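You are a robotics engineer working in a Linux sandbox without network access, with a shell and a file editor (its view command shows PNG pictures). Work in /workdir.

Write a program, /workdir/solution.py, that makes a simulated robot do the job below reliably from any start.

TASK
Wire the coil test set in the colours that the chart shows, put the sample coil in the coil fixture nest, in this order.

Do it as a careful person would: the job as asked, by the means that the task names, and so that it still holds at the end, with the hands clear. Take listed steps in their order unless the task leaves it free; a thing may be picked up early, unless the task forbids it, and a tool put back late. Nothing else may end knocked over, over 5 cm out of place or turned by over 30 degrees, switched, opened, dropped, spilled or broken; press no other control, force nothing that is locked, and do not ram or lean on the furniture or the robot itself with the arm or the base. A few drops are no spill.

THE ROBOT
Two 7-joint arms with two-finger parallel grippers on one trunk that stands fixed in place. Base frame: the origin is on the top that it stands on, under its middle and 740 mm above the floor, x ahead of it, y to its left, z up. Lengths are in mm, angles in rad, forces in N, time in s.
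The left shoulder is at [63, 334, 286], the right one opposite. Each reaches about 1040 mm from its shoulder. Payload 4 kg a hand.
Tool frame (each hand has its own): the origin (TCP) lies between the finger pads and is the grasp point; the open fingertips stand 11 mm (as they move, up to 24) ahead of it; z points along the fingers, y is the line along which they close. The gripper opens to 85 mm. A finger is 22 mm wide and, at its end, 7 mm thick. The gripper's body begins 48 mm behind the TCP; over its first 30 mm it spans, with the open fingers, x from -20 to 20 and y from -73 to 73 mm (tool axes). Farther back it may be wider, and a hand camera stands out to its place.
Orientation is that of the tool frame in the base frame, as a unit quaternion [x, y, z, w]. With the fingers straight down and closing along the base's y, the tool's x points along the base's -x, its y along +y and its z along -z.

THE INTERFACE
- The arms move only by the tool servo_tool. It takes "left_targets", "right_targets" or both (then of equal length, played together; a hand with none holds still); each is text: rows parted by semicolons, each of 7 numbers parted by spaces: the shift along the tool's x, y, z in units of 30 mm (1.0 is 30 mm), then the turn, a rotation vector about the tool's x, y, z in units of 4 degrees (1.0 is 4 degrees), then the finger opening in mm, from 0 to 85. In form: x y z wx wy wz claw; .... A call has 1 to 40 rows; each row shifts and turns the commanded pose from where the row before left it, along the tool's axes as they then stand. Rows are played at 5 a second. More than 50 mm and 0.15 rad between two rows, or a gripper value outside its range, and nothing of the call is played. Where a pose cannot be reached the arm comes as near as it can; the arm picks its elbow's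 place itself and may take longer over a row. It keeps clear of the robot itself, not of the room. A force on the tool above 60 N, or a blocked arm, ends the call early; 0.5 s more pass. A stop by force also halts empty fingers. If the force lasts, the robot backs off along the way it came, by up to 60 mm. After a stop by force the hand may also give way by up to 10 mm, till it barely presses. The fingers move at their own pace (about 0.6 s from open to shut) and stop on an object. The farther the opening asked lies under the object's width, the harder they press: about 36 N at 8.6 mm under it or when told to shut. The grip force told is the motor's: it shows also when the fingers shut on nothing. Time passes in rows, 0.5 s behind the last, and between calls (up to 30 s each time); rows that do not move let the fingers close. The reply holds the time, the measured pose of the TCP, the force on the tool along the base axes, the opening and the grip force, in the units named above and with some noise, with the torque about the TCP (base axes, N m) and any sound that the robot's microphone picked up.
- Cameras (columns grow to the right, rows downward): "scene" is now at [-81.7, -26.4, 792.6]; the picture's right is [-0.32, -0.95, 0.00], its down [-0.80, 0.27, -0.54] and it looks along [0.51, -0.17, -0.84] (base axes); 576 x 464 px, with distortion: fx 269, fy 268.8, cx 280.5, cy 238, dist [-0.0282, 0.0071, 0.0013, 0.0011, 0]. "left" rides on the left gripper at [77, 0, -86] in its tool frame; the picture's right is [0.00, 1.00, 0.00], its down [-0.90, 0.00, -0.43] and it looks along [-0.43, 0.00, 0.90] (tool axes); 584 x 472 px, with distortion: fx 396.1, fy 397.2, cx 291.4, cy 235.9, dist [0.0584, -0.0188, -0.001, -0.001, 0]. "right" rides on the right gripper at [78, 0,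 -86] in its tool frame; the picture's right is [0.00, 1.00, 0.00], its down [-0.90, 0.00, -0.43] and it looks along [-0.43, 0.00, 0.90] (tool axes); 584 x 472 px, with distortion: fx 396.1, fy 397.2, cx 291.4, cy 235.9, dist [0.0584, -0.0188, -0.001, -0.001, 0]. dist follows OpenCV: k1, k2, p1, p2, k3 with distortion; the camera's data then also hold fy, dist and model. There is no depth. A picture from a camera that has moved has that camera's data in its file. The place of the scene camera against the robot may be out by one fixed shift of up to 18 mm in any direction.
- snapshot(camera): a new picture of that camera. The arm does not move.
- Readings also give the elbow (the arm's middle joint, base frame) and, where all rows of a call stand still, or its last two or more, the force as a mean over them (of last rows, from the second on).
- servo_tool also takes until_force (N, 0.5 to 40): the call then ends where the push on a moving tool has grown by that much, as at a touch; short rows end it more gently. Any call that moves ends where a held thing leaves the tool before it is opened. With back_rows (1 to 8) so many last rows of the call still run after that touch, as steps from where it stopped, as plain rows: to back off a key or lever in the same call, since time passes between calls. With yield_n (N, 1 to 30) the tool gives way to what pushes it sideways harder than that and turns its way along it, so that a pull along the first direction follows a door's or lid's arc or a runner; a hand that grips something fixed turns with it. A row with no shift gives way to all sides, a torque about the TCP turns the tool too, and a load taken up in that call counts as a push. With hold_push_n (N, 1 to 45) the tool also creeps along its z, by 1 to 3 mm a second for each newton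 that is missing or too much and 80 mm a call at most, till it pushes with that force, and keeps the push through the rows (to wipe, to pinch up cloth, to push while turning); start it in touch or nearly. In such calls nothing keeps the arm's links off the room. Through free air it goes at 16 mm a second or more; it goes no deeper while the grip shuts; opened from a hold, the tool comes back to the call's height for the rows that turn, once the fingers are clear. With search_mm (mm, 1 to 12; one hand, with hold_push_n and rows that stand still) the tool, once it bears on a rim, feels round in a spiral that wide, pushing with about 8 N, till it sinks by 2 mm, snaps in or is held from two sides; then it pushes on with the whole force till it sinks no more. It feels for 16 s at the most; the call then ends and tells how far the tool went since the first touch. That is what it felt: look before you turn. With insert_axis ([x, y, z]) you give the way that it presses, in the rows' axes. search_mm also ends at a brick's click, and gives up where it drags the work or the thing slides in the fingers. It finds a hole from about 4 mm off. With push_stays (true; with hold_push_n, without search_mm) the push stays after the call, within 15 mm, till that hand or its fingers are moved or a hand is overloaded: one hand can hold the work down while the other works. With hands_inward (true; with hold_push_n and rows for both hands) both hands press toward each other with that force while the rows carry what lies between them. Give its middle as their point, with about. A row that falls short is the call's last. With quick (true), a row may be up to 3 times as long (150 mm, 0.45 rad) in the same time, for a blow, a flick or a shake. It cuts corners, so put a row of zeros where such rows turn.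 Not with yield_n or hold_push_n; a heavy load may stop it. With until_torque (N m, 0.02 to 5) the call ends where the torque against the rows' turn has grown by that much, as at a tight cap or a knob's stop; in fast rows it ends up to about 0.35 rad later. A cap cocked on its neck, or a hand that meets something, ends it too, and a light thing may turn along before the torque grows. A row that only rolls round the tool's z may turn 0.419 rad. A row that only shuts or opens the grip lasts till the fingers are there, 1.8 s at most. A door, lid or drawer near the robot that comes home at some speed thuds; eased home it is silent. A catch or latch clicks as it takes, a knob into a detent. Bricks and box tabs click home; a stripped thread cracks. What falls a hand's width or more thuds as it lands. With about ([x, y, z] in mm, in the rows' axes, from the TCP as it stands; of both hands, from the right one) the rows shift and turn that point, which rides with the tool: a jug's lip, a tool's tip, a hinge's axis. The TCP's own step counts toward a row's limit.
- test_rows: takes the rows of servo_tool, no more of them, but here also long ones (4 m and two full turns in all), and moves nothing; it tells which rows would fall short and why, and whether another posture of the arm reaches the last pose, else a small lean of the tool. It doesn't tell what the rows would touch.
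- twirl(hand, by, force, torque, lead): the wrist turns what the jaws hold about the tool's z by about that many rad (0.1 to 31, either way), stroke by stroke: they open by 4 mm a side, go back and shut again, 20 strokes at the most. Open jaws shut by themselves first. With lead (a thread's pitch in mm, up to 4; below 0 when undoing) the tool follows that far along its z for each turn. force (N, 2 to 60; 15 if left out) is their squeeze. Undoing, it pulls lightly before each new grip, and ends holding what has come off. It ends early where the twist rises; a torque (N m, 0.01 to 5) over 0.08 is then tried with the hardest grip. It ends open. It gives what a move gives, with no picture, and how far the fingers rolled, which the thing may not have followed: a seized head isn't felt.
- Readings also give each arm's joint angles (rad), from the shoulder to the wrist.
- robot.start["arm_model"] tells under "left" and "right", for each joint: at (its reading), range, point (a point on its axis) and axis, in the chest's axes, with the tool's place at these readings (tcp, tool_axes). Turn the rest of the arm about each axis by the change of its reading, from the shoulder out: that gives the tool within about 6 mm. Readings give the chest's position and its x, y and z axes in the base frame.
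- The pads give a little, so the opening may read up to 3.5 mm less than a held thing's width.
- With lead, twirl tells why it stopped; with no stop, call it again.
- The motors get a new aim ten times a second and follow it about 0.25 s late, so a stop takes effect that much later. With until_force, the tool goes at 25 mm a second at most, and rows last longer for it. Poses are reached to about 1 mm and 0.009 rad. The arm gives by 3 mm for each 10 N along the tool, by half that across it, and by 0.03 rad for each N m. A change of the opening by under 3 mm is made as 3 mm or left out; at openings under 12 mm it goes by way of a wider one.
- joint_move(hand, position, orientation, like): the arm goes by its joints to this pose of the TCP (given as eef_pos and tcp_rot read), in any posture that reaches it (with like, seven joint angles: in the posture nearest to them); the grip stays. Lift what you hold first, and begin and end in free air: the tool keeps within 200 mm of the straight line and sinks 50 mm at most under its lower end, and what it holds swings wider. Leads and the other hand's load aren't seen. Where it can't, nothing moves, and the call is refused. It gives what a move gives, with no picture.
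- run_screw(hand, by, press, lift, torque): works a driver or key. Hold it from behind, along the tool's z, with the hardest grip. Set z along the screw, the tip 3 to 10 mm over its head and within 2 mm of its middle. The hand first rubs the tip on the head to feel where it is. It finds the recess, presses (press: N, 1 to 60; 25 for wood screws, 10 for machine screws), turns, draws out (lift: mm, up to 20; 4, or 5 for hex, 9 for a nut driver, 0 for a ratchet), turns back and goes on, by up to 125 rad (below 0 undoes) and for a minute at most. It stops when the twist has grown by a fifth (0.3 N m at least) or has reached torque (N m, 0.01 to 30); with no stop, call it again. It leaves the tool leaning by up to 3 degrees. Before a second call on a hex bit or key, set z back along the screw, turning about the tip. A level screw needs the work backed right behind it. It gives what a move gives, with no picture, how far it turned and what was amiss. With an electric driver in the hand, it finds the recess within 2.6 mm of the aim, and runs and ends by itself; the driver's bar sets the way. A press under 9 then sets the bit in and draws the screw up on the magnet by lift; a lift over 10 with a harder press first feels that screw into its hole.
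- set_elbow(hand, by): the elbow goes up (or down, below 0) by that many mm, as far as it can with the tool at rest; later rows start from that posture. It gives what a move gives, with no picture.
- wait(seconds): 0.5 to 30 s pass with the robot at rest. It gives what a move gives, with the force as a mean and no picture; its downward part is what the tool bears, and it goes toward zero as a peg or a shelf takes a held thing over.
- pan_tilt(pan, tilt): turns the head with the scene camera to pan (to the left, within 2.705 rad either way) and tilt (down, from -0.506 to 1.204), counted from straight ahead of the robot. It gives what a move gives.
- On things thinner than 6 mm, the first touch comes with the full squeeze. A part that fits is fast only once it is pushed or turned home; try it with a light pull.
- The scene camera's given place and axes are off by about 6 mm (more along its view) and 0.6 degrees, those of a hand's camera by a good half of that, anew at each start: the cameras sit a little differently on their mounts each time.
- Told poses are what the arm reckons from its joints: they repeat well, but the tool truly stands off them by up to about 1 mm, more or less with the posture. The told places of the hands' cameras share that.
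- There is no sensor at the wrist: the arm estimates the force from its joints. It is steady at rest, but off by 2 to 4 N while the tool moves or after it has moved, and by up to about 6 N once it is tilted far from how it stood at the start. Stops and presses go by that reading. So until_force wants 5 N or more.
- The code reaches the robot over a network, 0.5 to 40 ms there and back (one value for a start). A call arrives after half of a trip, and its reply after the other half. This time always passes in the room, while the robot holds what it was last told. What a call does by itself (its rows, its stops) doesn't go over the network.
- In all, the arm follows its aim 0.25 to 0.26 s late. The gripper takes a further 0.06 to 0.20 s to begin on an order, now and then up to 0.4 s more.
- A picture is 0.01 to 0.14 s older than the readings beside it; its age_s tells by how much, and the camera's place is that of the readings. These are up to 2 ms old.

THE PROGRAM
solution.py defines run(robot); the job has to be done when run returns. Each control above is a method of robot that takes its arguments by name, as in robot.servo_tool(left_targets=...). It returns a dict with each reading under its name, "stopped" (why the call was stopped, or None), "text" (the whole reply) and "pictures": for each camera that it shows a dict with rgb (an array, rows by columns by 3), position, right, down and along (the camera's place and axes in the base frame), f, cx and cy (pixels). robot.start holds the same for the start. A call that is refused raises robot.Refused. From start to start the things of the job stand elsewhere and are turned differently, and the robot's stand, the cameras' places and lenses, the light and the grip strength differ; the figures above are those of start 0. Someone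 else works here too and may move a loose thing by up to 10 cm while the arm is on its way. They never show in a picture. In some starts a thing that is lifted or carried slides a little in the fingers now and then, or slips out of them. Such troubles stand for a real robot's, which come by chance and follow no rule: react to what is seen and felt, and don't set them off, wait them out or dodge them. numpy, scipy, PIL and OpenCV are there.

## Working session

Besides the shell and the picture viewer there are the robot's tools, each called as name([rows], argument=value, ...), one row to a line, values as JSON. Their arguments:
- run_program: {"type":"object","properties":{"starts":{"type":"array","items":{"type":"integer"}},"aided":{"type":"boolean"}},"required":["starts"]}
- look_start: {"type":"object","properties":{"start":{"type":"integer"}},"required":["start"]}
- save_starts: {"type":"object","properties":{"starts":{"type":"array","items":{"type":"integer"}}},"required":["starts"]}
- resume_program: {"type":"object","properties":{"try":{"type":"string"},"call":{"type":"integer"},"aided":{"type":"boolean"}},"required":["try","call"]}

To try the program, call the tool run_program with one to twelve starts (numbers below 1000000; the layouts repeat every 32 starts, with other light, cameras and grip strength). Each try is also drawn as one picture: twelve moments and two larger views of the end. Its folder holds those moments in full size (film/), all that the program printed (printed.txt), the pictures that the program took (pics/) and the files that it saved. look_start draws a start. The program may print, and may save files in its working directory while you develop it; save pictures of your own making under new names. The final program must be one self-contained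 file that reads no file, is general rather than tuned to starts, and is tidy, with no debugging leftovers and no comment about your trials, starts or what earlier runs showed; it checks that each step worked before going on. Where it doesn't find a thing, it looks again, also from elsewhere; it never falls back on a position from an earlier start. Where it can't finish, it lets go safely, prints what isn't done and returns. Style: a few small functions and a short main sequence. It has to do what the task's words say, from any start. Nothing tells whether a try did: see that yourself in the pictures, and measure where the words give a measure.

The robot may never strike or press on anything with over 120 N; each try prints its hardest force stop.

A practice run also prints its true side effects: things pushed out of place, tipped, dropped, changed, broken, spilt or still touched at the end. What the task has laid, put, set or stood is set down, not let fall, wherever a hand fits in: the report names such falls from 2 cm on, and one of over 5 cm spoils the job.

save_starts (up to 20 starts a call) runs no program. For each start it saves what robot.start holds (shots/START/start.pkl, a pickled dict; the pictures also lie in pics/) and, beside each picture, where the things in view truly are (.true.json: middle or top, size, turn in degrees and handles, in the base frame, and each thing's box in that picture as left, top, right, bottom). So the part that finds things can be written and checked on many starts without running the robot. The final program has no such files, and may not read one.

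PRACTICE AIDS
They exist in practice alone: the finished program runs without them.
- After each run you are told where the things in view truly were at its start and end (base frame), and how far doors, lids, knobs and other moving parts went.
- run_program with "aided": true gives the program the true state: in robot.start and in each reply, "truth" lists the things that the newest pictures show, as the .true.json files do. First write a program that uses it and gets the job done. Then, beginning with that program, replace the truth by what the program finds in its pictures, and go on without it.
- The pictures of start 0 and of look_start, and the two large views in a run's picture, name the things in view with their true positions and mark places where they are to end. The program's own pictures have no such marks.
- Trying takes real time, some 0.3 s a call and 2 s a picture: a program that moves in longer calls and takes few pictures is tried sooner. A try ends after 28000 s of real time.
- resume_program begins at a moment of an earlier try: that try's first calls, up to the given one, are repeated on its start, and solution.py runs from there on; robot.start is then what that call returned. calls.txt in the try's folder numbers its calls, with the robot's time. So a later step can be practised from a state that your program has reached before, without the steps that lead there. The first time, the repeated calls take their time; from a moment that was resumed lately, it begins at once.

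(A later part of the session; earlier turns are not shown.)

```bash
cd /workdir && cat src/d_sight.py src/e_survey.py
```

```text
# ---------------------------------------------------------------- finding plugs

PLUG_HALF_WIDTH, PLUG_HALF_LENGTH, PIN_LENGTH = 6.5, 16.0, 16.0
CABLE_RADIUS = 2.0
PLUG_LINE = lattice((-20, 0, 18), (0,), (0,))
PLUG_FRONT = lattice(range(0, 35), (-2, 0, 2), (0,))
# Probes on a plug's outline, along it (toward the pin) and across it.
BODY = lattice(range(-14, 15, 2), (-4.5, -1.5, 1.5, 4.5))
FLANKS = lattice(range(-14, 15, 2), (-10.5, 10.5))
TAIL = lattice(range(-32, -17, 2), (-1, 1))
SHOULDERS = lattice(range(-24, -17), (-6, 6))
PIN = lattice(range(19, 31), (0,))
PIN_FLANKS = lattice(range(19, 31), (-3.5, 3.5))
HALF_EDGE = np.array([(u, 6.9, 0, 1) for u in range(-12, 13, 2)]
                     + [(u, 6 + u / 8, 0, 1) for u in range(-25, -17)]
                     + [(14.6, 5.5, 0.7, 0.7), (-14.6, 5.5, -0.7, 0.7)] * 3 + [(16.3, 3.2, 1, 0), (16.3, 1, 1, 0)] * 2)
EDGE = np.vstack([HALF_EDGE, HALF_EDGE * (1, -1, 1, -1)])  # places on the edge, with the outward direction


@dataclass(eq=False)
class Plug:
    colour: str
    at: np.ndarray  # the middle of its body
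    heading: float
    rise: float = 0.0
    score: float = 0.0

    @property
    def pose(self):
        """Its x points along the pin."""
        return Pose(self.at, turn(self.heading * UP) @ turn((0, -self.rise, 0)))


def probe(view, image, at, axis, probes):
    """Values of an image on the plane through a plug's axis that faces the camera; 0 where hidden."""
    across = np.cross(axis, at - view.camera.at)
    frame = np.stack(np.broadcast_arrays(axis, across / norm(across)[..., None]), -2)
    return view.sample(image, at[..., None, :] + probes @ frame)


def pin_gleam(view, at, axis):
    ridge = probe(view, view.shade, at, axis, PIN) - probe(view, view.shade, at, axis, PIN_FLANKS).reshape(
        *np.broadcast_shapes(at.shape, axis.shape)[:-1], -1, 2).max(-1)
    return np.clip(ridge, -0.1, 0.5).mean(-1)


def share_of(view, colour, at, axis, probes, least=0.3):
    """The share of the probes in sight that show a colour; at least the share `least` counts as in sight."""
    ink, seen = (probe(view, image, at, axis, probes).mean(-1) for image in (view.inks[colour], view.free))
    return ink / np.maximum(seen, least)


def seated_likeness(view, colour, at):
    """Near 1 where a plug of this colour sits in a socket."""
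    body, flanks, tail, shoulders = (share_of(view, colour, at, INWARD, probes, least) for probes, least in (
        (BODY, 0.4), (FLANKS, 0.3), (TAIL, 0.8), (SHOULDERS, 0.3)))
    return body - 0.6 * flanks + 0.35 * (tail - shoulders)


def loose_likeness(view, colour, at, axis):
    """Well over 1 where a plug of this colour lies so, also under another cable; less on bare cables."""
    ink, seen = (probe(view, image[colour], at, axis, BODY) for image in (view.inks, view.uncovered))
    full, seen = (values.reshape(*values.shape[:-1], -1, 4).min(-1).mean(-1) for values in (ink, seen))
    beside = share_of(view, colour, at, axis, FLANKS) + share_of(view, colour, at, axis, PIN)
    return 1.15 * full + 0.5 * np.minimum(full / np.maximum(seen, 0.4), 1) - 0.5 * beside + 0.9 * pin_gleam(view, at, axis)


def edge_contrast(view, plug, swell=0.0):
    """How well a plug's outline, widened by `swell` for the blur, follows the edges in a picture."""
    axis = plug.pose.axes[:, 0]
    image, gain = (view.shade, -2.0) if plug.colour == "black" else (view.inks[plug.colour], 1.0)
    inside, outside, beyond = (EDGE[:, :2] + (swell + out) * EDGE[:, 2:] for out in (-1.1, 1.1, 2.0))
    step = probe(view, image, plug.at, axis, inside) - probe(view, image, plug.at, axis, outside)
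    seen = probe(view, view.free, plug.at, axis, beyond) > 0.99
    return np.mean(seen * np.clip(gain * step, -1, 1)) + 0.3 * pin_gleam(view, plug.at, axis)


def likeliest_plug(view, colour, point):
    """The best fit of a plug that lies near a point, in coarse steps and then in fine ones."""
    plug = Plug(colour, point, 0.0)
    for shifts, turns in ((np.arange(-12, 13, 4), range(0, 360, 15)), (np.arange(-3, 4, 1.5), range(-10, 11, 5))):
        places, headings = plug.at + lattice(shifts, shifts, (0,)), plug.heading + np.radians(turns)
        scores = loose_likeness(view, colour, places[:, None], np.array([level(heading) for heading in headings]))
        place, heading = np.unravel_index(np.argmax(scores), scores.shape)
        plug = Plug(colour, places[place], headings[heading], score=scores.max())
    return plug


def spot_plugs(view, grid):
    """The plugs that a picture shows lying on a grid's plane."""
    found, points = [], grid.points()
    for colour in COLOURS:
        ink, seen = (view.sample(image[colour], points) for image in (view.inks, view.uncovered))
        near, wide = (cv2.GaussianBlur(ink, (0, 0), reach) / np.maximum(cv2.GaussianBlur(seen, (0, 0), reach), 0.7)
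                      for reach in (5 / grid.step, 14 / grid.step))
        peaks = (near > 0.55) & (near - wide > 0.18) & (near == cv2.dilate(near, disc(int(24 / grid.step) | 1)))
        found += [likeliest_plug(view, colour, point) for point in points[peaks][np.argsort(-near[peaks])[:10]]]
    return [plug for plug in found if plug.score > 1.05 and view.sees(plug.pose(PLUG_LINE + 3 * UP)).all()]


def fit_plug(views, plug):
    """Refine a plug's place, with its height, from pictures taken from different places."""
    def placed(values):
        return replace(plug, at=values[:3], heading=values[3], rise=values[4])

    def score(values):
        doubt = (3e-4 * (values[2] - plug.at[2]) ** 2 + values[4] ** 2 + 0.01 * values[5] ** 2
                 + max(PLUG_HALF_WIDTH - values[2], 0))
        return np.mean([edge_contrast(view, placed(values), values[5]) for view in views]) - doubt
    best = climb(score, (*plug.at, plug.heading, 0.0, 0.2), (1.5, 1.5, 2.0, 0.07, 0.05, 0.4))
    if best[2] < PLUG_HALF_WIDTH + 2.5:  # it lies flat on the bench
        best[2], best[4] = PLUG_HALF_WIDTH, 0.0
    return placed(best)


# ---------------------------------------------------------------- finding the coil and its nest

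COIL_RADIUS, COIL_HEIGHT, COIL_PLATE = 17.7, 42.0, 12.0  # its square plate stands on short legs
NEST_FLOOR, NEST_RIM = 62.0, 74.0


def square(half, z):
    """Points along the sides of a square."""
    side = np.arange(-0.9, 1, 0.1)
    return np.vstack([lattice(side * half, (-half, half), (z,)), lattice((-half, half), side * half, (z,))])


def coil_hull(at, margin=0.0):
    return at + np.vstack([circle(COIL_RADIUS + margin, z) for z in (COIL_PLATE, COIL_HEIGHT)])


def coil_likeness(view, at):
    """Near 1 where the coil stands: a round black top, with its yellow winding seen under it."""
    top = np.vstack([circle(radius, COIL_HEIGHT) for radius in (9, 12, 15)])
    black, around = (view.sample(view.inks["black"], at + ring).mean() for ring in (top, circle(24, COIL_HEIGHT)))
    winding = view.outline(coil_hull(at, -2)) & ~view.outline(at + circle(COIL_RADIUS + 1, COIL_HEIGHT))
    yellow = (view.inks["yellow"][winding].sum() + 5) / (winding.sum() + 10)
    return black - around - 0.5 + min(yellow, 0.5)


def spot_coil(view, grid):
    """The likeliest place of the coil on a grid's plane, after its likeness."""
    ink = view.sample(view.inks["black"], grid.points() + COIL_HEIGHT * UP)
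    near, wide = (cv2.GaussianBlur(ink, (0, 0), reach / grid.step) for reach in (9, 25))
    peaks = (near - wide > 0.25) & (near - wide == cv2.dilate(near - wide, disc(9)))
    places = [at + shift for at in grid.points()[peaks][:12] for shift in lattice(*[(-3, 0, 3)] * 2, (0,))]
    return max(((coil_likeness(view, at), at) for at in places), key=lambda pair: pair[0], default=(0.0, None))


def darkening(view, inside, outside):
    """How much darker the points inside an outline are than those outside, where both are seen."""
    inner, outer = (np.minimum(view.sample(view.shade, points), 1) for points in (inside, outside))
    return np.mean((view.sees(inside) & view.sees(outside)) * (outer - inner))


def fit_coil(views, guess):
    """The coil's pose: its place by its round top, its turn by its square plate."""
    def top_fit(values):
        rings = [values + circle(COIL_RADIUS + out, COIL_HEIGHT, 72) for out in (-1.2, 1.2)]
        return np.mean([darkening(view, *rings) for view in views]) - 0.002 * (values[2] - guess[2]) ** 2

    def plate_fit(angle):
        sides = [Pose(at, turn(angle * UP))(square(18.7 + out, COIL_PLATE)) for out in (-1.5, 1.5)]
        return sum(darkening(view, *sides) for view in around)

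    at = np.r_[climb(top_fit, guess, (2, 2, 2))[:2], guess[2]]
    around = [view.without(view.outline(coil_hull(at, 0.5))) for view in views]
    angles = np.radians(np.arange(90))
    scores = ndimage.gaussian_filter1d([plate_fit(angle) for angle in angles], 3, mode="wrap")
    return Pose(at, turn(angles[np.argmax(scores)] * UP))


def fit_nest(view, guess):
    """The middle of the nest's floor, found by its pale square rim; None if it isn't there."""
    grid = Grid.flat(guess - 60, guess + 60, NEST_RIM, 0.5)
    away = np.abs(np.indices((129, 129)) - 64).max(0) / 2
    pale = view.sample(view.rgb[..., 0], grid.points())
    score = cv2.matchTemplate(pale, np.float32(np.abs(away - 23) < 2.5), cv2.TM_CCOEFF_NORMED)
    row, column = np.unravel_index(np.argmax(score), score.shape)
    return grid.point(row + 64, column + 64) + (NEST_FLOOR - NEST_RIM) * UP if score.max() > 0.5 else None


# ---------------------------------------------------------------- reading the chart

def chart_colours(view):
    """The colours of the chart's row of dots from left to right, or None if they can't be read."""
    _, saturation, value = view.hsv
    inks = dict(view.inks, black=0.5 * (1 - saturation))
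    marks = cv2.morphologyEx(value * (1 - saturation), cv2.MORPH_BLACKHAT, disc(25))
    blots = cv2.morphologyEx(marks, cv2.MORPH_OPEN, disc(7))
    labels, count = ndimage.label((blots > 0.4) & (blots > 0.85 * cv2.dilate(blots, disc(11))) & ~view.hidden)
    dots = np.array(ndimage.center_of_mass(blots, labels, range(1, count + 1)))
    rightward = np.diff(view.project(view.camera((0, 0, 300)) + lattice((0, 10), (0,), (0,))), axis=0)[0, ::-1]
    for first, last in combinations(dots, 2):
        along = (last - first) / norm(last - first)
        row = dots[np.abs((dots - first) @ (along[1], -along[0])) < 3]
        if len(row) == SOCKET_COUNT and abs(along @ rightward) > 0.9 * norm(rightward):
            spots = np.rint(row[np.argsort(row @ rightward)]).astype(int)
            colours = [max(COLOURS, key=lambda colour: inks[colour][r - 2:r + 3, c - 2:c + 3].sum()) for r, c in spots]
            if all(colours.count(colour) == 2 for colour in COLOURS):
                return colours
    return None


# ---------------------------------------------------------------- what is on the bench

BENCH = Grid.flat((-640, -340), (640, 200), 4.0, 1.0)
STANDING, LYING = (Grid.flat((-620, -310), (620, 130), z, 2.0) for z in (0.0, PLUG_HALF_WIDTH))
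ARM_FOOT_RADIUS, POLE_RADIUS = 52.0, 70.0
BENCH_EDGE = -280.0
WORK_AREA = vec(-400, -262, 0), vec(400, -50, 0)  # corners of the part of the bench where plugs are laid


@dataclass
class TestSet:
    sockets: np.ndarray
    colours: list  # what the chart asks for at each socket
    nest: np.ndarray
    posts: list  # the places and radii of the robot's own parts that stand on the bench

    @property
    def cases(self):
        """Two corners of the box round the row of instruments."""
        return vec(self.sockets[0, 0] - 47, -0.5, 0), vec(self.sockets[-1, 0] + 47, 400, CASE_TOP)

    def seat(self, socket, gap=0.0):
        """A plug in a socket, or so far out of it."""
        return Plug(self.colours[socket], self.sockets[socket] - (PLUG_HALF_LENGTH + gap) * INWARD, np.pi / 2)

    def mate(self, socket):
        """The socket for the other end of the same lead."""
        return next(k for k, colour in enumerate(self.colours) if colour == self.colours[socket] and k != socket)


@dataclass
class Sight:
    loose: list  # plugs that lie on the bench
    plugged: dict  # socket: the plug that sits in it
    coil: np.ndarray
    cables: dict  # colour: mask on BENCH

    @property
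    def plugs(self):
        return self.loose + list(self.plugged.values())


def study_test_set(hand):
    """Find the sockets and the nest, and read the chart."""
    sockets = find_sockets(hand)
    colours, nest, middle = None, None, vec(sockets[4:8, 0].mean(), FIXTURE_HALF_DEPTH, NEST_FLOOR)
    for x, y, z, lean in ((-50, -90, 220, 65), (-30, -130, 220, 65), (-70, -50, 240, 65), (0, -90, 260, 55)):
        if colours is None and hand.travel(Pose(vec(x, y, z), attitude(np.pi / 2, np.radians(lean)))):
            colours = chart_colours(hand.look())
    for height in (190, 240, 300):
        view = hand.look_from(middle + height * UP, middle, (60, 90, 120)) if nest is None else None
        nest = nest if view is None else fit_nest(view, middle)
    if colours is None or nest is None:
        raise Unfinished("the chart wasn't read" if colours is None else "the nest wasn't found")
    foot, pole = hand.frame.inverse()([hand.foot, np.zeros(3)])
    return TestSet(sockets, colours, nest, [(foot, ARM_FOOT_RADIUS), (pole, POLE_RADIUS)])


def plug_hull(plug, margin=0.0):
    half = PLUG_HALF_WIDTH + margin
    return plug.pose(lattice((-PLUG_HALF_LENGTH - margin, PLUG_HALF_LENGTH + margin), (-half, half), (-half, half)))


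def views_of_socket(views, test_set, socket):
    """The pictures that show the place of a socket's plug."""
    return [view for view in views if view.sees(test_set.seat(socket).at - np.outer((0, 12, 30), INWARD)).all()]


def spot_plugged(views, test_set, sockets):
    """The plugs that sit in some of the given sockets, fully or in part."""
    plugged, gaps = {}, np.arange(-2.0, 15.0)
    for socket in sockets:
        places = np.array([test_set.seat(socket, gap).at for gap in gaps])
        scores = [seated_likeness(view, test_set.colours[socket], places)
                  for view in views_of_socket(views, test_set, socket)]
        if not scores or np.mean(scores, axis=0).max() > 0.45:
            plugged[socket] = test_set.seat(socket)
    return plugged


def measure_gap(views, test_set, socket):
    """How far a socket's plug stands out from its seat; infinite if no plug is seen there."""
    gaps, views = np.arange(-2.0, 15.0), views_of_socket(views, test_set, socket)
    scores = [np.mean([edge_contrast(view, test_set.seat(socket, gap), 0.3) for view in views] or 0) for gap in gaps]
    return gaps[np.argmax(scores)] if max(scores) > 0.2 else np.inf


def cable_masks(views):
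    """Where the leads of each colour lie, without the wide green of the floor."""
    cables, points = {}, BENCH.points()
    for colour in COLOURS:
        inks = [np.zeros(BENCH.shape)] + [view.sample(view.inks[colour], points) for view in views]
        cables[colour] = np.any([(ink > 0.6) & (cv2.blur(ink, (35, 35)) < 0.45) for ink in inks], axis=0)
    return cables


def make_out(views, test_set, used):
    """What some pictures from above show, given the sockets that a plug was brought to."""
    views = [view.without(view.box(*test_set.cases)) for view in views]
    likeness, coil = max((spot_coil(view, STANDING) for view in views), key=lambda pair: pair[0], default=(0, None))
    coil = coil if likeness > 0.55 else None
    if coil is not None:
        views = [view.without(view.outline(coil_hull(coil, 8))) for view in views]
    plugged, loose = spot_plugged(views, test_set, used), []
    views = [view.without(np.any([view.hidden] + [view.outline(plug_hull(plug, 2)) for plug in plugged.values()], 0))
             for view in views]
    for plug in sorted((plug for view in views for plug in spot_plugs(view, LYING)), key=lambda plug: -plug.score):
        same = [other for other in loose + list(plugged.values()) if other.colour == plug.colour]
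        apart = all(norm(plug.at - post) > radius for post, radius in test_set.posts)
        if apart and len(same) < 2 and all(norm(plug.at - other.at) > 20 for other in same):
            loose.append(plug)
    return Sight(loose, plugged, coil, cable_masks(views))


def trace_cable(sight, plug):
    """Points 5 mm apart from a plug's middle along its cable, as far as that can be followed."""
    ink = cv2.GaussianBlur(np.float32(grown(sight.cables[plug.colour], 3)), (0, 0), 1.5)
    track, heading = list(plug.pose(lattice(range(0, -26, -5), (0,), (0,)))), plug.heading + np.pi
    kinks, bends = lattice(np.linspace(-0.3, 0.3, 13), np.linspace(-0.15, 0.15, 9)).T[..., None]
    turns = kinks + bends * np.arange(8)
    while len(track) < 105:
        arcs = track[-1] + np.cumsum(5 * np.stack([np.cos(heading + turns), np.sin(heading + turns), 0 * turns], -1), 1)
        scores = ink[BENCH.cells(arcs)].mean(-1) - (kinks ** 2 + 4 * bends ** 2)[:, 0]
        best = np.argmax(scores)
        if scores[best] < 0.2:
            break
        track.append(arcs[best, 0])
        heading += turns[best, 0]
    return np.array(track) * (1, 1, 0)


def survey(hand, test_set, used):
    """Look the bench over from above, and again from elsewhere while something is missing."""
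    stops = [(-300, -130), (0, -130), (300, -130)]
    stops = stops if hand.aim.at[0] < 0 else stops[::-1]
    stops += [(450, -50), (-450, -50), (430, -220), (-430, -220), (140, -60), (-170, -60), (0, -240)]
    views = []
    hand.grip(OPEN)
    for count, (x, y) in enumerate(stops, 1):
        view = hand.look_from(vec(x, y, 420), vec(x, y, 0), range(0, 360, 90 if count <= 3 else 30))
        views += [view] if view else []
        if count in (3, 5, 7, len(stops)):
            sight = make_out(views, test_set, used)
            if len(sight.plugs) == SOCKET_COUNT and sight.coil is not None:
                break
    return sight


def standing_out(hand, test_set):
    """The sockets whose plugs don't look fully seated from close by."""
    stops = np.linspace(test_set.sockets[0, 0] - 20, test_set.sockets[-1, 0] + 20, 6)
    views = [hand.look_from(vec(x, -60, 230), vec(x, -25, 30), range(0, 360, 90)) for x in stops]
    views = [view.without(view.box(*test_set.cases)) for view in views if view]
    say("gaps", [float(measure_gap(views, test_set, socket)) for socket in range(SOCKET_COUNT)])
    return {socket for socket in range(SOCKET_COUNT) if measure_gap(views, test_set, socket) > 2.5}


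def look_closely(hand, point, across, distance=200.0):
    """Pictures of a point from above, from either side of it."""
    views = [hand.look_from(point + distance * UP + side * across, point) for side in (0.27 * distance, -0.27 * distance)]
    return [view for view in views if view]


class Relief:
    """The heights of what is on the bench, without a plug that is to be taken or the loose parts of one lead."""

    def __init__(self, test_set, sight, target=None, without=None):
        self.heights = np.zeros(BENCH.shape, np.float32)
        self.add_cables({colour: mask for colour, mask in sight.cables.items() if colour != without}, sight, target)
        for plug in sight.plugs:
            if plug is not target and (plug.colour != without or plug not in sight.loose):
                self.add(plug_hull(plug, 1.0), plug.at[2] + PLUG_HALF_WIDTH)
                self.add(plug.pose(lattice((-28, 33), (-3, 3), (0,))), plug.at[2] + 3)
        low, high = test_set.cases
        self.add(lattice((low[0] - 2, high[0] + 2), (low[1] - 2, high[1]), (0,)), CASE_TOP + 2)
        if sight.coil is not None:
            self.add(sight.coil + circle(COIL_RADIUS + 12, 0), COIL_HEIGHT + 5)
        for post, radius in test_set.posts:
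            self.add(post + circle(radius + 8, 0), 400.0)

    @staticmethod
    def patch(points):
        mask = np.zeros(BENCH.shape, np.uint8)
        return cv2.fillConvexPoly(mask, cv2.convexHull(np.int32(BENCH.cells(points)[::-1]).T.copy()), 1) > 0

    def add(self, points, height):
        mask = self.patch(points)
        self.heights[mask] = np.maximum(self.heights[mask], height)

    def add_cables(self, cables, sight, target):
        for colour, mask in cables.items():
            shadows = np.zeros(BENCH.shape, bool)
            for plug in sight.loose:
                if plug.colour == colour:
                    mask = mask & ~self.patch(plug_hull(plug, 9.0 if colour == "black" else 5.0))
                elif colour == "black":
                    shadows |= self.patch(plug_hull(plug, 13.0))
            if colour == "black":
                mask = ndimage.binary_propagation(opened(mask, 3) & ~shadows, mask=opened(mask, 3))
            self.heights[mask] = np.maximum(self.heights[mask], 2 * CABLE_RADIUS)
            if target and mask[BENCH.cells(target.pose(lattice(range(-14, 15), (-1, 0, 1), (0,))))].sum() > 5:
                self.heights[mask & self.patch(plug_hull(target, 15.0))] = target.at[2] + PLUG_HALF_WIDTH

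    def room(self, points):
        """How far the points can sink before one of them touches something."""
        return np.min(points[..., 2] - self.heights[BENCH.cells(points)], axis=-1)

    def clearance(self):
        """How far each spot of the work area is from anything, up to 30 mm; tall things count as wider."""
        taken = (self.heights > 0) | grown(self.heights > 30, 45) | ~self.patch(lattice(*np.transpose(WORK_AREA)))
        return np.minimum(ndimage.distance_transform_edt(~taken) * BENCH.step, 30.0)
```

```bash
cd /workdir && cat src/f_plan.py
```

```text
# ---------------------------------------------------------------- choosing grasps

HOVER = 60 * UP  # from here the fingers come down on a thing
CARRY_Z = 88.0  # the hand carries a plug at this height
STAND_OFF = PIN_LENGTH + 9  # from this far out a plug feels for its socket
LEAD_LENGTH = 520.0
CABLE_OPENING, TUG_LIFT = 18.0, 20.0
PLUG_SIDE = lattice(range(-13, 14, 2), (0,), (-3, -1.5, 0, 1.5, 3))


@dataclass
class Grasp:
    cost: float
    tool: Pose = None
    opening: float = None
    held: Pose = None  # the plug in tool axes, once the fingers are shut


@cache
def sweep_points(opening, width):
    """Points on the hand, close together where the fingertips sweep as they shut on a width."""
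    reach, across = tip_reach(width), np.arange(width / 2 + 2.5, opening / 2 + FINGER_THICKNESS + 1.6, 1.5)
    tips = lattice(np.arange(-12, 13, 3), np.r_[across, -across], (reach,))
    edges = lattice((-12, 12), np.r_[across, -across], (reach - 4, reach - 8, reach - 13))
    return np.vstack([tips, edges, hand_points(opening)])


def as_held(tool, plug):
    """A plug's pose in tool axes once the fingers have shut on it."""
    local = tool.inverse() @ plug.pose
    axis = local.axes[:, 0] * (1, 0, 1) / norm(local.axes[:, 0] * (1, 0, 1))
    across = vec(0, np.sign(local.axes[1, 1]), 0)
    return Pose(local.at * (1, 0, 1), np.column_stack([axis, across, np.cross(axis, across)]))


def tool_at(plug, held, roll=0.0):
    """The tool pose that puts the held plug so, rolled about its pin."""
    return plug.pose @ Pose(np.zeros(3), turn((roll, 0, 0))) @ held.inverse()


def carry_path(start, goal, peak=None):
    """Tool poses that lead from the bench up, across (by way of a peak, if given) and down to a goal."""
    first, last = (pose.at_height(CARRY_Z) for pose in (start, goal - 40 * INWARD))
    across = [first.toward(last, share) for share in (0.25, 0.5, 0.75)] if peak is None else [
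        peak, peak.toward(last, 0.33), peak.toward(last, 0.67)]
    return [first, *across, last, goal - 12 * INWARD, goal]


def reel_pose(hand, test_set, socket, held, goal):
    """A high pose for the held plug that draws the lead's other end out to near its own socket."""
    mate, places = test_set.mate(socket), test_set.sockets[:, 0]
    side = np.sign(places[mate] - places[socket])
    best, plug = (np.inf, None), hand.aim @ held
    for out, y, share, pitch in product((-60, 0, 60, 120), (-120, -190), (0, 0.5), (-20, 0, 20, 40)):
        reach = abs(places[mate] - places[socket]) + out + 140
        at = vec(places[socket] - side * out, y, np.clip((LEAD_LENGTH - reach) / 0.65, CARRY_Z, 360))
        heading = heading_of(plug.axes[:, 0]) + share * wrap(np.pi / 2 - heading_of(plug.axes[:, 0]))
        peak = tool_at(Plug("", at, heading, np.radians(pitch)), held)
        cost = at[2] / 150 + abs(pitch - 20) / 60 + hand.plan(hand.aim, *carry_path(hand.aim, goal, peak)[:5])[0]
        best = (cost, peak) if cost < best[0] else best
    return best[1]


def plan_insertion(hand, relief, seat, held, start):
    """The cost and the tool pose of the best way to seat a plug that is held at `start`."""
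    best = np.inf, None
    for roll in np.radians([0, 12, -12, 24, -24, 36, -36]):
        tool = tool_at(seat, held, roll)
        if 1.5 * abs(roll) < best[0] and relief.room(tool(hand_points(24.0))) > 1:
            cost = 1.5 * abs(roll) + hand.plan(start, *carry_path(start, tool - STAND_OFF * INWARD), tool)[0]
            best = (cost, tool) if cost < best[0] else best
    return best


def fit_fingers(relief, plug, axes, skew):
    """The best place for the fingers on a plug with the tool's axes given."""
    best, reach = Grasp(np.inf), tip_reach(2 * PLUG_HALF_WIDTH)
    least = 2 * PLUG_HALF_WIDTH / np.cos(skew) + 2 * FINGER_HALF_WIDTH * np.tan(abs(skew))
    for (spare, narrow), along in product(((13, 0.0), (7, 0.3), (4, 1.0)), (-4, -8, 0, -12, 4, 8)):
        opening = float(round(least + spare))
        pad = Pose(plug.pose((along, 0, 0)), axes) @ Pose(vec(0, 0, 5 - reach), np.eye(3))
        rise = max(1.2 - relief.room(pad(sweep_points(opening, 2 * PLUG_HALF_WIDTH))), -1.0)
        tool = pad + rise * UP
        sides = [tool.inverse()(plug.pose(PLUG_SIDE + (0, side * PLUG_HALF_WIDTH, 0))) for side in (-1, 1)]
        cover = min(np.mean((np.abs(side[:, 0]) < FINGER_HALF_WIDTH) & (side[:, 2] < reach)) for side in sides)
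        cost = narrow + 0.03 * abs(along + 4) + 12 * max(0.55 - cover, 0) ** 2 / 0.55
        if cover > 0.2 and cost < best.cost:
            best = Grasp(cost, tool, opening, as_held(tool, plug))
    return best


def attitudes():
    """Ways to hold the hand to a plug, the plainest first: cost, lean, roll, skew and flip."""
    ways = [(0.012 * abs(lean - 10) + 0.06 * abs(roll) + 0.05 * abs(skew), *np.radians([lean, roll, skew]), flipped)
            for lean, roll, skew, flipped in product(range(0, 51, 10), (0, 12, -12, 18, -18), (0, 18, -18, 35, -35), (0, 1))]
    return sorted(ways)


def plan_grasp(hand, relief, plug, seat=None):
    """The best grasp on a plug; with a seat given, one that also leads there."""
    best = Grasp(np.inf)
    for prior, lean, roll, skew, flipped in attitudes():
        axes = attitude(plug.heading + skew, lean, roll, flipped)
        if prior >= best.cost or hand.plan(Pose(plug.at - 18 * axes[:, 2], axes))[0] + prior >= best.cost:
            continue
        grasp = fit_fingers(relief, plug, axes, skew)
        if grasp.cost + prior < best.cost:
            onward = (plan_insertion(hand, relief, seat, grasp.held, grasp.tool)[0] if seat
                      else hand.plan(grasp.tool + HOVER, grasp.tool)[0])
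            grasp.cost += prior + onward
            best = grasp if grasp.cost < best.cost else best
    return best


def cable_grasps(hand, relief, track, first):
    """The best way to pinch a cable at each point of its track: cost, index, the way along the track, and tool pose."""
    for k in range(first, min(len(track) - 3, 96), 2):
        heading, ways = heading_of(track[k + 2] - track[k - 2]), []
        for lean, roll, flipped in product((0, 20, -20, 40, -40), (0, 20, -20), (False, True)):
            axes = attitude(heading, np.radians(lean), np.radians(roll), flipped)
            tips = np.vstack([finger_sections(2 * CABLE_RADIUS, side)[0] for side in (-1, 1)]) @ axes.T
            lowest = tips[tips[:, 2] < tips[:, 2].min() + 4].mean(0)
            tool = Pose(track[k] - (lowest[0], lowest[1], tips[:, 2].min() - 0.3), axes)
            if track[k, 1] > BENCH_EDGE and relief.room(tool(sweep_points(CABLE_OPENING, 8.0))) > -1.5:
                ways.append((np.sqrt(k) / 3 + abs(lean) / 40 + abs(roll) / 15 + hand.plan(tool + HOVER, tool)[0], tool))
        cost, tool = min(ways, key=lambda way: way[0], default=(np.inf, None))
        if cost < np.inf:
            yield cost, k, heading, tool


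def first_clear(hand, relief, pulls):
    """Of some pulls at a cable, each a cost and a list of poses, the cheapest that the hand can make."""
    for _, path in sorted(pulls, key=lambda pull: pull[0])[:200]:
        poses = [start.toward(end, share) for start, end in zip(path[1:], path[2:]) for share in (0.25, 0.5, 0.75, 1)]
        if min(relief.room(pose(hand_points(CABLE_OPENING))) for pose in poses) > 0 and hand.plan(*poses)[0] < np.inf:
            return path
    return None


def overhang(rest, shift):
    """How far the rest of a cable may be pushed toward a fall off the bench when its start is shifted."""
    slack = max(shift @ (rest[-1] - rest[0]) / norm(rest[-1] - rest[0]), 0)
    drift = min(shift[1], 0) - slack * (0.3 + max(rest[-4, 1] - rest[-1, 1], 0) / 15)
    end = rest[-1, 1] + np.interp(len(rest), (10, 40), (shift[1], drift))  # a short rest just moves along
    return max(BENCH_EDGE + 35 - end, BENCH_EDGE - rest[:, 1].min() - min(shift[1], 0), 0)


def plan_tug(hand, relief, track, seat):
    """Tool poses for a pull at a cable that brings its plug to a free spot, and no part of it off the bench."""
    free, pulls = relief.clearance(), []
    for cost, k, heading, tool in cable_grasps(hand, relief, track, 10):
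        for steps, angle in product((12, 18, 24, 32), np.radians(range(-75, 76, 25))):
            way = np.vstack([track[:k], track[k] + np.outer(5 * np.arange(steps + 1), level(heading + angle))])
            shift, follows = way[-1] - track[k], int((norm(way[-1] - way[0]) - norm(way[k] - way[0])) / 5)
            if follows >= 8 and np.all(np.clip(way[-1], *WORK_AREA) == way[-1]):
                gain = free[BENCH.cells(way[follows - 4:follows + 5])].min() / 6 - norm(way[follows] - seat) / 200
                pulls.append((cost + steps / 30 + angle ** 2 / 2 + overhang(track[k:], shift) / 8 - gain,
                              [tool, tool + TUG_LIFT * UP, tool + shift + TUG_LIFT * UP, tool + shift + 8 * UP]))
    return first_clear(hand, relief, pulls)


def plan_hoist(hand, relief, track):
    """Tool poses that lift a lead whose plug hangs over the bench's edge, and lay that end on the bench."""
    hanging, pulls = LEAD_LENGTH - 5 * np.sum(track[:, 1] > BENCH_EDGE), []
    if track[0, 1] > BENCH_EDGE + 25 or hanging < 60:
        return None
    for cost, k, _, tool in cable_grasps(hand, relief, track, 2):
        tether = 5 * (len(track) - k) - 50
        peak = vec(track[-1, 0], -110, min(LEAD_LENGTH - tether, tether))
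        for x in (-0.8 * tether, 0.8 * tether):
            end = vec(peak[0] + x, -120, 12)
            pulls.append((cost + k / 5 + abs(end[0]) / 300,
                          [tool, tool + TUG_LIFT * UP, tool + (peak - track[k]), tool + (end - track[k])]))
    return first_clear(hand, relief, pulls)


def plan_rake(hand, relief, track):
    """Tool poses for the start and the end of a stroke of the shut fingers that draws a cable off the instruments."""
    best, points = (np.inf, None), hand_points(SHUT)
    for k, behind, roll, length, flipped in product(range(8, min(len(track), 56), 2), (10, 7, 5), (15, 25), (100, 50), (0, 1)):
        axes = attitude(0.0, 0.0, np.radians(roll), flipped)
        edge = vec(0, -np.sign(axes[1, 1]) * FINGER_THICKNESS, tip_reach(SHUT))
        start = Pose(track[k] + (0, behind, 0.3) - axes @ edge, axes)
        end, cost = start - length * INWARD, k / 20 + 10 / behind + 50 / length
        if cost < best[0] and track[k, 1] > -110 and relief.room(start(points)) > 0:
            if min(relief.room(start.toward(end, share)(points)) for share in np.linspace(0, 1, 20)) > -2 * CABLE_RADIUS:
                best = min(best, (cost + hand.plan(start + HOVER, start, end)[0], (start, end)), key=lambda rake: rake[0])
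    return best[1]
```

```bash
cd /workdir && cat src/g_wire.py
```

```text
# ---------------------------------------------------------------- handling plugs

PLUG_WIDTHS, CABLE_WIDTHS = (11.0, 14.8), (1.0, 9.0)  # what the shut fingers read on them
SEATING_PUSH, BINDING_PUSH, HARDEST_PUSH = 14.0, 27.0, 40.0


def come_down(hand, tool, opening):
    """Lower the fingers to a pose, feeling for what is under them; True if they got near it."""
    hover = tool + HOVER
    if not hand.travel(hover, hand.plan(hover, tool)[1]):
        return False
    hand.grip(opening)
    if hand.move(tool + 16 * UP):
        hand.aim = hand.pose
        if not hand.move(tool, until_force=8):
            hand.move(hand.aim + 1.5 * UP)
    return norm(hand.pose.at - tool.at) < 5


def pinch(hand, tool, opening, widths):
    """Come down on a thing and shut the fingers; True if they hold something of the right width."""
    if come_down(hand, tool, opening) and widths[0] < hand.grip(SHUT) < widths[1]:
        return True
    say("no grip", hand.pose.at - tool.at, hand)
    let_go(hand, opening)
    return False


def let_go(hand, opening):
    """Open the fingers, draw them back along themselves and lift the hand."""
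    hand.grip(opening)
    clear = hand.aim - 20 * hand.aim.axes[:, 2]
    hand.move(clear, clear + 58 * UP, step=15)


def same_plug(plug, plugs):
    """The same plug as found in other pictures, or None."""
    return next((other for other in plugs if other.colour == plug.colour and norm(other.at - plug.at) < 20), None)


def draw_clear(hand, relief, plug):
    """Draw the held plug back from under what lies over its front, so that this doesn't ride along on the pin."""
    if relief.heights[BENCH.cells(plug.pose(PLUG_FRONT))].any():
        steps = (hand.aim + 2 * UP - back * level(plug.heading) for back in (10, 20, 30, 40))
        way = list(takewhile(lambda pose: relief.room(pose(hand_points(13.0))) > -2 * CABLE_RADIUS, steps))
        say("draw clear", len(way))
        if way:
            hand.move(*way, until_force=8)


def take_plug(hand, test_set, sight, plug, seat, limit):
    """Look at a plug from close by and take it, if a grasp costs under `limit`; its pose in tool axes, or None."""
    tag("close")
    views = look_closely(hand, plug.at, level(plug.heading + np.pi / 2))
    near = make_out(views, test_set, sight.plugged)
    if same_plug(plug, near.loose) is None:
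        say("not seen", plug)
        return None
    others = [same_plug(other, near.loose) or other for other in sight.loose if other is not plug]
    plug = fit_plug(views, same_plug(plug, near.loose))
    relief = Relief(test_set, Sight([plug] + others, sight.plugged, sight.coil if near.coil is None else near.coil,
                                    near.cables), plug)
    grasp = plan_grasp(hand, relief, plug, seat)
    say("grasp", plug, grasp, hand)
    if grasp.cost > limit or not pinch(hand, grasp.tool, grasp.opening, PLUG_WIDTHS):
        return None
    draw_clear(hand, relief, plug)
    return grasp.held


def rocking(hand, aim, socket):
    """Poses that rock the held plug about its socket, the way that it can turn between the fingers."""
    lever = hand.pose.at - socket
    turns = [turn(angle * aim.axes[:, 1]) for angle in (0.11, -0.11)]
    return [Pose(aim.at + rock @ lever - lever, rock @ aim.axes) for rock in turns]


def press_home(hand, axes, socket, rest):
    """Push a plug whose pin is in its socket, step by step, straight and free of side loads; True if it snapped in.

    `axes` are the tool's with the plug straight, `rest` is the force that the hand read in free air.
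    """
    snapped = hand.heard("snap")
    for _ in range(18):
        load, tips = hand.force - rest, hand.pose(finger_sections(hand.width, 1)[0])
        if -load[1] > (SEATING_PUSH if snapped else HARDEST_PUSH) or tips[:, 1].max() > 0:
            break
        straight = hand.aim.axes @ turn(0.7 * turn_between(hand.pose.axes, axes))
        aim = Pose(hand.aim.at + 3.5 * INWARD + load * (0.3, 0, 0.3), straight)
        moved = hand.move(*(rocking(hand, aim, socket) if -load[1] > BINDING_PUSH else []), aim, step=8)
        snapped = snapped or hand.heard("snap")
        if not moved:
            break
    say("press", snapped, _, hand.pose.at, load, hand)
    hand.move(Pose(hand.pose.at, axes))
    return snapped


def insert(hand, goal):
    """From in front of the socket, feel for it with the held plug; True once the pin is in."""
    before = hand.pose
    for search in (6, 11):
        hand.play([[0] * 6 + [SHUT]] * 10, hold_push_n=12, search_mm=search,
                  insert_axis=(INWARD @ hand.aim.axes).tolist())
        hand.aim = hand.pose
        say("search", hand.pose.at - goal.at, hand.reading.get(f"the {hand.side} tool went since the first touch"), hand)
        if hand.heard("snap") or "sank" in (hand.reading["stopped"] or "") or hand.pose.at[1] > goal.at[1] - 8:
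            return True
        hand.move(hand.aim - 18 * INWARD, before, step=10)
    return False


def lay_down(hand, relief, held):
    """Lay the held plug on a free spot near by and let go of it."""
    plug, free = hand.aim @ held, relief.clearance()
    spots = [Plug("", plug.at * (1, 1, 0) + shift, heading_of(plug.axes[:, 0]))
             for shift in lattice(range(-150, 151, 15), range(-150, 61, 15), (PLUG_HALF_WIDTH + 1,))]
    spots.sort(key=lambda spot: norm(spot.at - plug.at) / 12 - free[BENCH.cells(spot.pose(PLUG_LINE))].min())
    for tool in (tool_at(spot, held) for spot in spots[:60]):
        if relief.room(tool(hand_points(24.0))) > -4 and hand.plan(hand.aim, tool)[0] < np.inf:
            hand.move(tool.at_height(max(hand.aim.at[2], 50)), until_force=12)
            break
    hand.move(hand.aim - ((hand.aim @ held).at[2] - PLUG_HALF_WIDTH - 1) * UP, until_force=7)
    say("laid down", (hand.aim @ held).at, hand)
    let_go(hand, 24.0)


def plug_in(hand, test_set, relief, held, socket, reel):
    """Take the held plug to its socket, on the way reeling its lead in if asked; True if it went home."""
    _, goal = plan_insertion(hand, relief, test_set.seat(socket), held, hand.aim)
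    if goal is not None:
        peak = reel_pose(hand, test_set, socket, held, goal) if reel else None
        way = carry_path(hand.aim, goal - STAND_OFF * INWARD, peak)
        carried, rest = hand.move(*way, until_force=12), hand.force
        say("carried", carried, way[1].at, hand)
        tag("held"); hand.look()  # dev
        if carried and hand.width > PLUG_WIDTHS[0] and insert(hand, goal):
            snapped = press_home(hand, goal.axes, test_set.sockets[socket], rest)
            if snapped or hand.pose.at[1] > goal.at[1] - 9:
                let_go(hand, 24.0)
                return snapped
            hand.move(hand.aim - 25 * INWARD, step=10)
    if hand.width > PLUG_WIDTHS[0]:
        lay_down(hand, relief, held)
    else:
        let_go(hand, 24.0)
    return False


def press_again(hand, test_set, sight, socket):
    """Push home a plug that sits in its socket, from behind its shoulders if that can be done.

    Returns whether a plug was seen or felt there.
    """
    tag("again")
    views = look_closely(hand, test_set.seat(socket, 15).at, vec(1, 0, 0))
    gap = measure_gap([view.without(view.box(*test_set.cases)) for view in views], test_set, socket)
    others = {other: plug for other, plug in sight.plugged.items() if other != socket}
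    relief = Relief(test_set, replace(sight, plugged=others))
    say("again", socket, float(gap))
    for back in (23, 4):
        grasp = plan_grasp(hand, relief, test_set.seat(socket, back + (4 if gap == np.inf else gap)))
        if grasp.cost < np.inf and pinch(hand, grasp.tool, grasp.opening, (CABLE_WIDTHS[0], 20.0)):
            press_home(hand, grasp.tool.axes, test_set.sockets[socket], hand.force * INWARD)
            let_go(hand, 24.0)
            return True
    return gap < np.inf


def tug(hand, path):
    """Pinch a cable at the first of some poses and draw it through the others; True if it was moved."""
    say("tug", path and [pose.at for pose in path])
    if path is None or not pinch(hand, path[0], CABLE_OPENING, CABLE_WIDTHS):
        return False
    if not hand.move(*path[1:], until_force=9):
        say("tug stopped", hand)
        hand.move(hand.aim.at_height(path[-1].at[2]), until_force=9)
    let_go(hand, CABLE_OPENING)
    return True


def rake(hand, path):
    """Make a stroke over the bench with the shut fingers."""
    say("rake", path and [pose.at for pose in path])
    if path is not None:
        if come_down(hand, path[0], SHUT):
            hand.move(path[1], until_force=12)
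        let_go(hand, SHUT)


# ---------------------------------------------------------------- wiring

TUG_COST = 3.0  # a grasp that costs more than this is worse than a tug at the cable


def open_jobs(test_set, sight):
    """Each empty socket with the loose plug that belongs in it, or None where that plug isn't seen."""
    for colour in COLOURS:
        plugs = sorted((plug for plug in sight.loose if plug.colour == colour), key=lambda plug: plug.at[0])
        sockets = [k for k, wanted in enumerate(test_set.colours) if wanted == colour and k not in sight.plugged]
        if len(plugs) < len(sockets):
            left = plugs and trace_cable(sight, plugs[0])[-1, 0] < plugs[0].at[0]
            plugs = [None] + plugs if left else plugs + [None]
        yield from zip(sockets, plugs)


def turn_in_order(test_set, sight, socket):
    """How late a socket should come, so that the leads don't hook into each other or cover plugs.

    A lead that is begun is finished. The leads go from right to left, each starting with its outer socket.
    """
    own, other = test_set.sockets[[socket, test_set.mate(socket)], 0] - test_set.sockets[:, 0].mean()
    if test_set.mate(socket) in sight.plugged:
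        return -8.0
    return (abs(own + other) / 100 if abs(own) < abs(other) else 0.0) - (own + other) / 300


def would_hook(test_set, sight, socket):
    """Whether a lead's other end lies among wired leads that are too far away to be hooked into."""
    places, mate = test_set.sockets[:, 0], test_set.mate(socket)
    middles = [(places[k] + places[test_set.mate(k)]) / 2 for k in sight.plugged if test_set.mate(k) in sight.plugged]
    return any(np.sign(mate - socket) * (middle - (places[socket] + places[mate]) / 2) > 280 for middle in middles)


def next_job(hand, test_set, sight, setbacks):
    """The socket to work on next, its plug, the cost of the grasp, and whether to reel the lead in."""
    plugs = dict(open_jobs(test_set, sight))
    costs = {socket: plan_grasp(hand, Relief(test_set, sight, plug), plug, test_set.seat(socket)).cost if plug else np.inf
             for socket, plug in plugs.items()}
    socket = min(plugs, key=lambda k: (min(costs[k], TUG_COST + 6 * (plugs[k] is None)) + 2 * setbacks[k]
                                       + turn_in_order(test_set, sight, k)))
    brink = [k for k, plug in plugs.items() if plug and plug.at[1] < BENCH_EDGE + 16 and setbacks[k] < 2]
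    if brink and socket not in brink:  # a plug that is about to fall is first drawn back by its cable
        return brink[0], plugs[brink[0]], np.inf, False
    mate = test_set.mate(socket)
    reel = mate in plugs and (costs[mate] > TUG_COST or would_hook(test_set, sight, socket))
    say("costs", {k: round(float(c), 1) for k, c in costs.items()})
    return socket, plugs[socket], costs[socket], reel


def track_to(sight, colour, plug):
    """The course of a cable from a plug on; where that plug isn't seen, as found from the other end."""
    if plug:
        return trace_cable(sight, plug)
    ends = [other for other in sight.plugs if other.colour == colour]
    return trace_cable(sight, ends[0])[::-1] if ends else np.zeros((1, 3))


def shift_lead(hand, test_set, sight, plug, seat):
    """Move a lead by its cable, to bring a plug that is hidden or can't be taken to a better place."""
    relief, track = Relief(test_set, sight, without=seat.colour), track_to(sight, seat.colour, plug)
    say("shift", seat.colour, len(track), track[0])
    hoist = plan_hoist(hand, relief, track) if plug is None else None
    if not tug(hand, hoist or plan_tug(hand, relief, track, seat.at)):
        rake(hand, plan_rake(hand, relief, track))


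def work_on(hand, test_set, sight, misses, tugs):
    """Do the next thing for an empty socket. Returns that socket if a plug was taken to it, and whether it went home."""
    socket, plug, cost, reel = next_job(hand, test_set, sight, misses + tugs)
    say("job", socket, plug, cost, reel)
    if misses[socket] + tugs[socket] > 11:
        raise Unfinished(f"{SOCKET_COUNT - len(sight.plugged)} plugs aren't in their sockets, nor is the coil in its nest")
    seat, limit = test_set.seat(socket), TUG_COST + 2 * (tugs[socket] - misses[socket])
    held = take_plug(hand, test_set, sight, plug, seat, limit + 1) if cost < limit else None
    if held is None:
        tugs[socket] += 1
        shift_lead(hand, test_set, sight, plug, seat)
        return None, False
    seated = plug_in(hand, test_set, Relief(test_set, sight, plug), held, socket, reel)
    misses[socket] += not seated
    return socket, seated


def wire(hand, test_set):
    """Put all plugs into their sockets, and see that they are home; returns the last sight of the bench."""
    misses, tugs, presses = np.zeros((3, SOCKET_COUNT), int)
    used, home = set(), set()  # the sockets that may hold a plug, and those where it was pushed home
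    used, home = set(globals().get("USED", ())), set(globals().get("USED", ()))  # dev
    for _ in range(70):
        tag("survey")
        sight = survey(hand, test_set, used)
        say("survey", sight, hand)
        used = set(sight.plugged)
        home &= used
        if len(home) == SOCKET_COUNT:
            tag("row")
            home -= {socket for socket in standing_out(hand, test_set) if presses[socket] < 3}
            if len(home) == SOCKET_COUNT:
                return sight
        if home == used:
            socket, seated = work_on(hand, test_set, sight, misses, tugs)
            if socket is not None:
                used.add(socket)
                home |= {socket} if seated else set()
                presses[socket] = 0
            continue
        for socket in used - home:
            presses[socket] += 1
            if press_again(hand, test_set, sight, socket):
                home.add(socket)
            else:
                used.discard(socket)
    raise Unfinished("not all plugs are home, nor is the coil in its nest")
```

```bash
cd /workdir && cat src/h_coil.py src/z_main.py dev/run.py dev/log.py build.sh sd.sh
```

```text
# ---------------------------------------------------------------- the coil

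COIL_WIDTHS, COIL_OPENING = (29.0, 38.0), 52.0
COIL_GRIP = 40.0  # the grasp point's height over the coil's feet
# Shifts (mm) and turns (degrees) with which the coil is tried in the nest.
NEST_TRIES = [(0, 0, 0), (0, 0, 6), (0, 0, -6), (2.5, 0, 0), (-2.5, 0, 0), (0, 2.5, 0), (0, -2.5, 0), (0, 0, 12), (0, 0, -12),
              *lattice((-2.5, 2.5), (-2.5, 2.5), (0,))]


def measure_coil(hand, guess):
    """The coil's pose from close by, on the bench or on the instruments; None if it doesn't stand near the guess."""
    views = look_closely(hand, guess + 25 * UP, INWARD, 190.0)
    spots = [spot_coil(view, Grid.flat(guess - 130, guess + 130, z, 2.0)) for view in views for z in (0.0, NEST_FLOOR)]
    places = [at for likeness, at in spots if likeness > 0.5]
    say("coil likeness", [(round(float(l), 2), at) for l, at in spots])
    if not places:
        return None
    return fit_coil(views, max(places, key=lambda at: sum(coil_likeness(view, at) for view in views)))


def nest_path(tool, goal):
    """Tool poses that lift the coil just over the nest's rim and carry it there."""
    first, last = (pose.at_height(NEST_RIM + 8 + COIL_GRIP) for pose in (tool, goal))
    return [first.toward(last, share) for share in (0, 0.33, 0.67, 1)]


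def plan_coil(hand, test_set, relief, coil):
    """The tool poses that take the coil and set it in the nest with its plate square to the rim."""
    best = np.inf, None, None
    for lean, heading, flipped in product(range(0, 81, 10), range(0, 360, 15), (False, True)):
        tool = Pose(coil.at + COIL_GRIP * UP, attitude(np.radians(heading), np.radians(lean), 0.0, flipped))
        room = min(relief.room(tool(hand_points(opening))) for opening in (COIL_OPENING, 35.0))
        cost = lean / 30 + max(4 - room, 0) / 2
        if room < 0.5 or cost + hand.plan(tool)[0] >= best[0]:
            continue
        for quarter in range(4):
            goal = Pose(test_set.nest, turn(quarter * np.pi / 2 * UP)) @ coil.inverse() @ tool
            total = (cost + norm(turn_between(tool.axes, goal.axes)) / 3
                     + hand.plan(tool + HOVER, tool, *nest_path(tool, goal), goal)[0])
            if total < best[0] and wrist_in_front(goal):
                best = total, tool, goal
    return best[1:]


def set_down(hand, tool):
    """Lower the held coil till it bears; True if that is no higher than planned."""
    hand.move(tool + 11 * UP, until_force=8)
    hand.aim = hand.pose
    hand.move(tool - 10 * UP, step=3, until_force=6)
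    say("lowered", hand.pose.at - tool.at, hand)
    hand.move(hand.pose)
    return hand.pose.at[2] < tool.at[2] + 3


def carry_coil(hand, test_set, tool, goal):
    """Take the held coil to the nest; where it won't go down into that, put it back where it stood."""
    way = nest_path(tool, goal)
    tries = (Pose(test_set.nest + (x, y, 0), turn(np.radians(angle) * UP)) @ (goal - test_set.nest) for x, y, angle in NEST_TRIES)
    seated = hand.move(*way, until_force=12) and any(hand.width > COIL_WIDTHS[0] and set_down(hand, pose) for pose in tries)
    if not seated and hand.width > COIL_WIDTHS[0]:
        hand.move(hand.aim.at_height(way[0].at[2]), way[0], until_force=12)
        set_down(hand, tool)
    return seated


def place_coil(hand, test_set, sight):
    """Put the coil in the nest, and see that it stands there."""
    tag("coil")
    coil = None if sight.coil is None else measure_coil(hand, sight.coil)
    for _ in range(6):
        if coil is None:
            sight = survey(hand, test_set, sight.plugged)
            coil = None if sight.coil is None else measure_coil(hand, sight.coil)
            continue
        tool, goal = plan_coil(hand, test_set, Relief(test_set, replace(sight, coil=None)), coil)
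        say("coil", coil.at, np.degrees(heading_of(coil.axes[:, 0])), None if tool is None else (tool.axes[:, 2], goal.axes[:, 2]))
        if tool is None:
            break
        seated = False
        if pinch(hand, tool, COIL_OPENING, COIL_WIDTHS):
            tag("coil held"); hand.look()  # dev
            seated = carry_coil(hand, test_set, tool, goal)
            let_go(hand, COIL_OPENING)
        hand.grip(OPEN)
        tag("coil placed")
        coil = measure_coil(hand, test_set.nest if seated else hand.aim.at * (1, 1, 0) + coil.at[2] * UP)
        say("placed", seated, None if coil is None else coil.at - test_set.nest)
        if seated and coil is not None and norm(coil.at - test_set.nest) < 4:
            return
    raise Unfinished("the coil isn't in its nest")


def run(robot):
    try:
        frame = find_layout(robot)
        hand, spare = (Hand(robot, side, frame) for side in ("right", "left")[::1 if frame.axes[0, 0] > 0 else -1])
        park(spare)
        test_set = study_test_set(hand)
        say("set", test_set)
        sight = wire(hand, test_set)
        place_coil(hand, test_set, sight)
        print("The test set is wired and the coil is in its nest.")
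    except Unfinished as reason:
        print("Not done:", reason)


LOG['said'] = []
def tag(name): LOG['tag'] = name
def say(*items):
    out = []
    for it in items:
        if isinstance(it, Hand):
            r = it.reading; text = r['text']
            out.append('[t%d #%d w%.1f F%s %s %s]' % (r['clock'], len(LOG['calls']), it.width, np.round(it.read('force')).astype(int).tolist(), (r['stopped'] or '')[:70], text[text.find('heard'):][:20].split('\n')[0] if 'heard' in text else ''))
        elif isinstance(it, Plug): out.append('%s%s h%d r%d s%.2f' % (it.colour, it.at, np.degrees(it.heading), np.degrees(it.rise), it.score))
        elif isinstance(it, Grasp):
            out.append('cost %.1f' % it.cost + ('' if it.tool is None else ' z%.1f open%d zaxis%s held%s' % (it.tool.at[2], it.opening, np.round(it.tool.axes[:, 2] * 100).astype(int), it.held.at)))
        elif isinstance(it, Sight):
            out.append('loose ' + ' '.join('%s(%d,%d)' % (p.colour[:3], *p.at[:2]) for p in it.loose) + ' | in ' + ''.join(str(k) for k in sorted(it.plugged)) + ' | coil %s' % it.coil)
        elif isinstance(it, TestSet): LOG['extra']['set'] = dict(it.__dict__); out.append('%s' % it.nest)
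        elif isinstance(it, float): out.append('%.2f' % it)
        else: out.append(str(it))
    LOG['said'].append('v%d ' % len(LOG['views']) + ' '.join(out))
run = logged(run)


# ---- dev: log of all views
import pickle, traceback
np.set_printoptions(suppress=True, precision=1, linewidth=170)
LOG = dict(views=[], tag='', extra={})
_look = Hand.look
def _logged_look(self):
    view = _look(self)
    LOG['views'].append(dict(at=view.camera.at, axes=view.camera.axes, hidden=np.packbits(view.hidden), tag=LOG['tag'], side=self.side,
        frame=(self.frame.at, self.frame.axes), pose=(self.pose.at, self.pose.axes), width=self.width, clock=self.reading['clock'],
        truth=LOG.get('truth'), picture={k: v for k, v in view.picture.items() if k != 'rgb'}))
    return view
Hand.look = _logged_look
class Spy:
    def __init__(self, robot):
        self._robot = robot; LOG['calls'] = []; LOG['start'] = {k: v for k, v in robot.start.items()}
    def __getattr__(self, name):
        item = getattr(self._robot, name)
        if name in ('start', 'Refused'): return item
        def call(**kw):
            try:
                reply = item(**kw)
            except self._robot.Refused as e:
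                LOG['calls'].append((name, kw, str(e))); raise
            if name == 'snapshot': LOG['truth'] = reply.get('truth')
            slim = dict(reply); slim['pictures'] = {c: {k: v for k, v in p.items() if k != 'rgb'} for c, p in (reply.get('pictures') or {}).items()}
            LOG['calls'].append((name, kw, slim))
            return reply
        return call
def logged(main):
    def run(robot):
        try:
            main(Spy(robot))
        except Exception:
            print(traceback.format_exc()[-900:])
        pickle.dump(LOG, open('log.pkl', 'wb'))
    return run
#!/bin/bash
# build.sh [devfile...]: concatenates the sources and optional dev hooks into solution.py
cd /workdir; cat src/*.py "$@" > solution.py; python3 -m py_compile solution.py
#!/bin/bash
# sd.sh RUN REGEX [width]
python3 said.py $1 "$2" | sed 's/stopped in row [0-9]* (\(right\|left\) hand)://; s/it sank and bears again, or is held fr[o]*/sank/; s/the force on the tool changed by as mu[ch]*/FORCE/; s/array//g; s/\([0-9]\)\.[0-9]\?\([] ,]\)/\1\2/g; s/  */ /g; s/\[t[0-9]* /[/; s/ 6\]/]/; s/ r0 / /; s/ | coil.*//; s/survey loose/S/; s/(\[/[/g; s/\])/]/g' | cut -c1-${3:-150}
```

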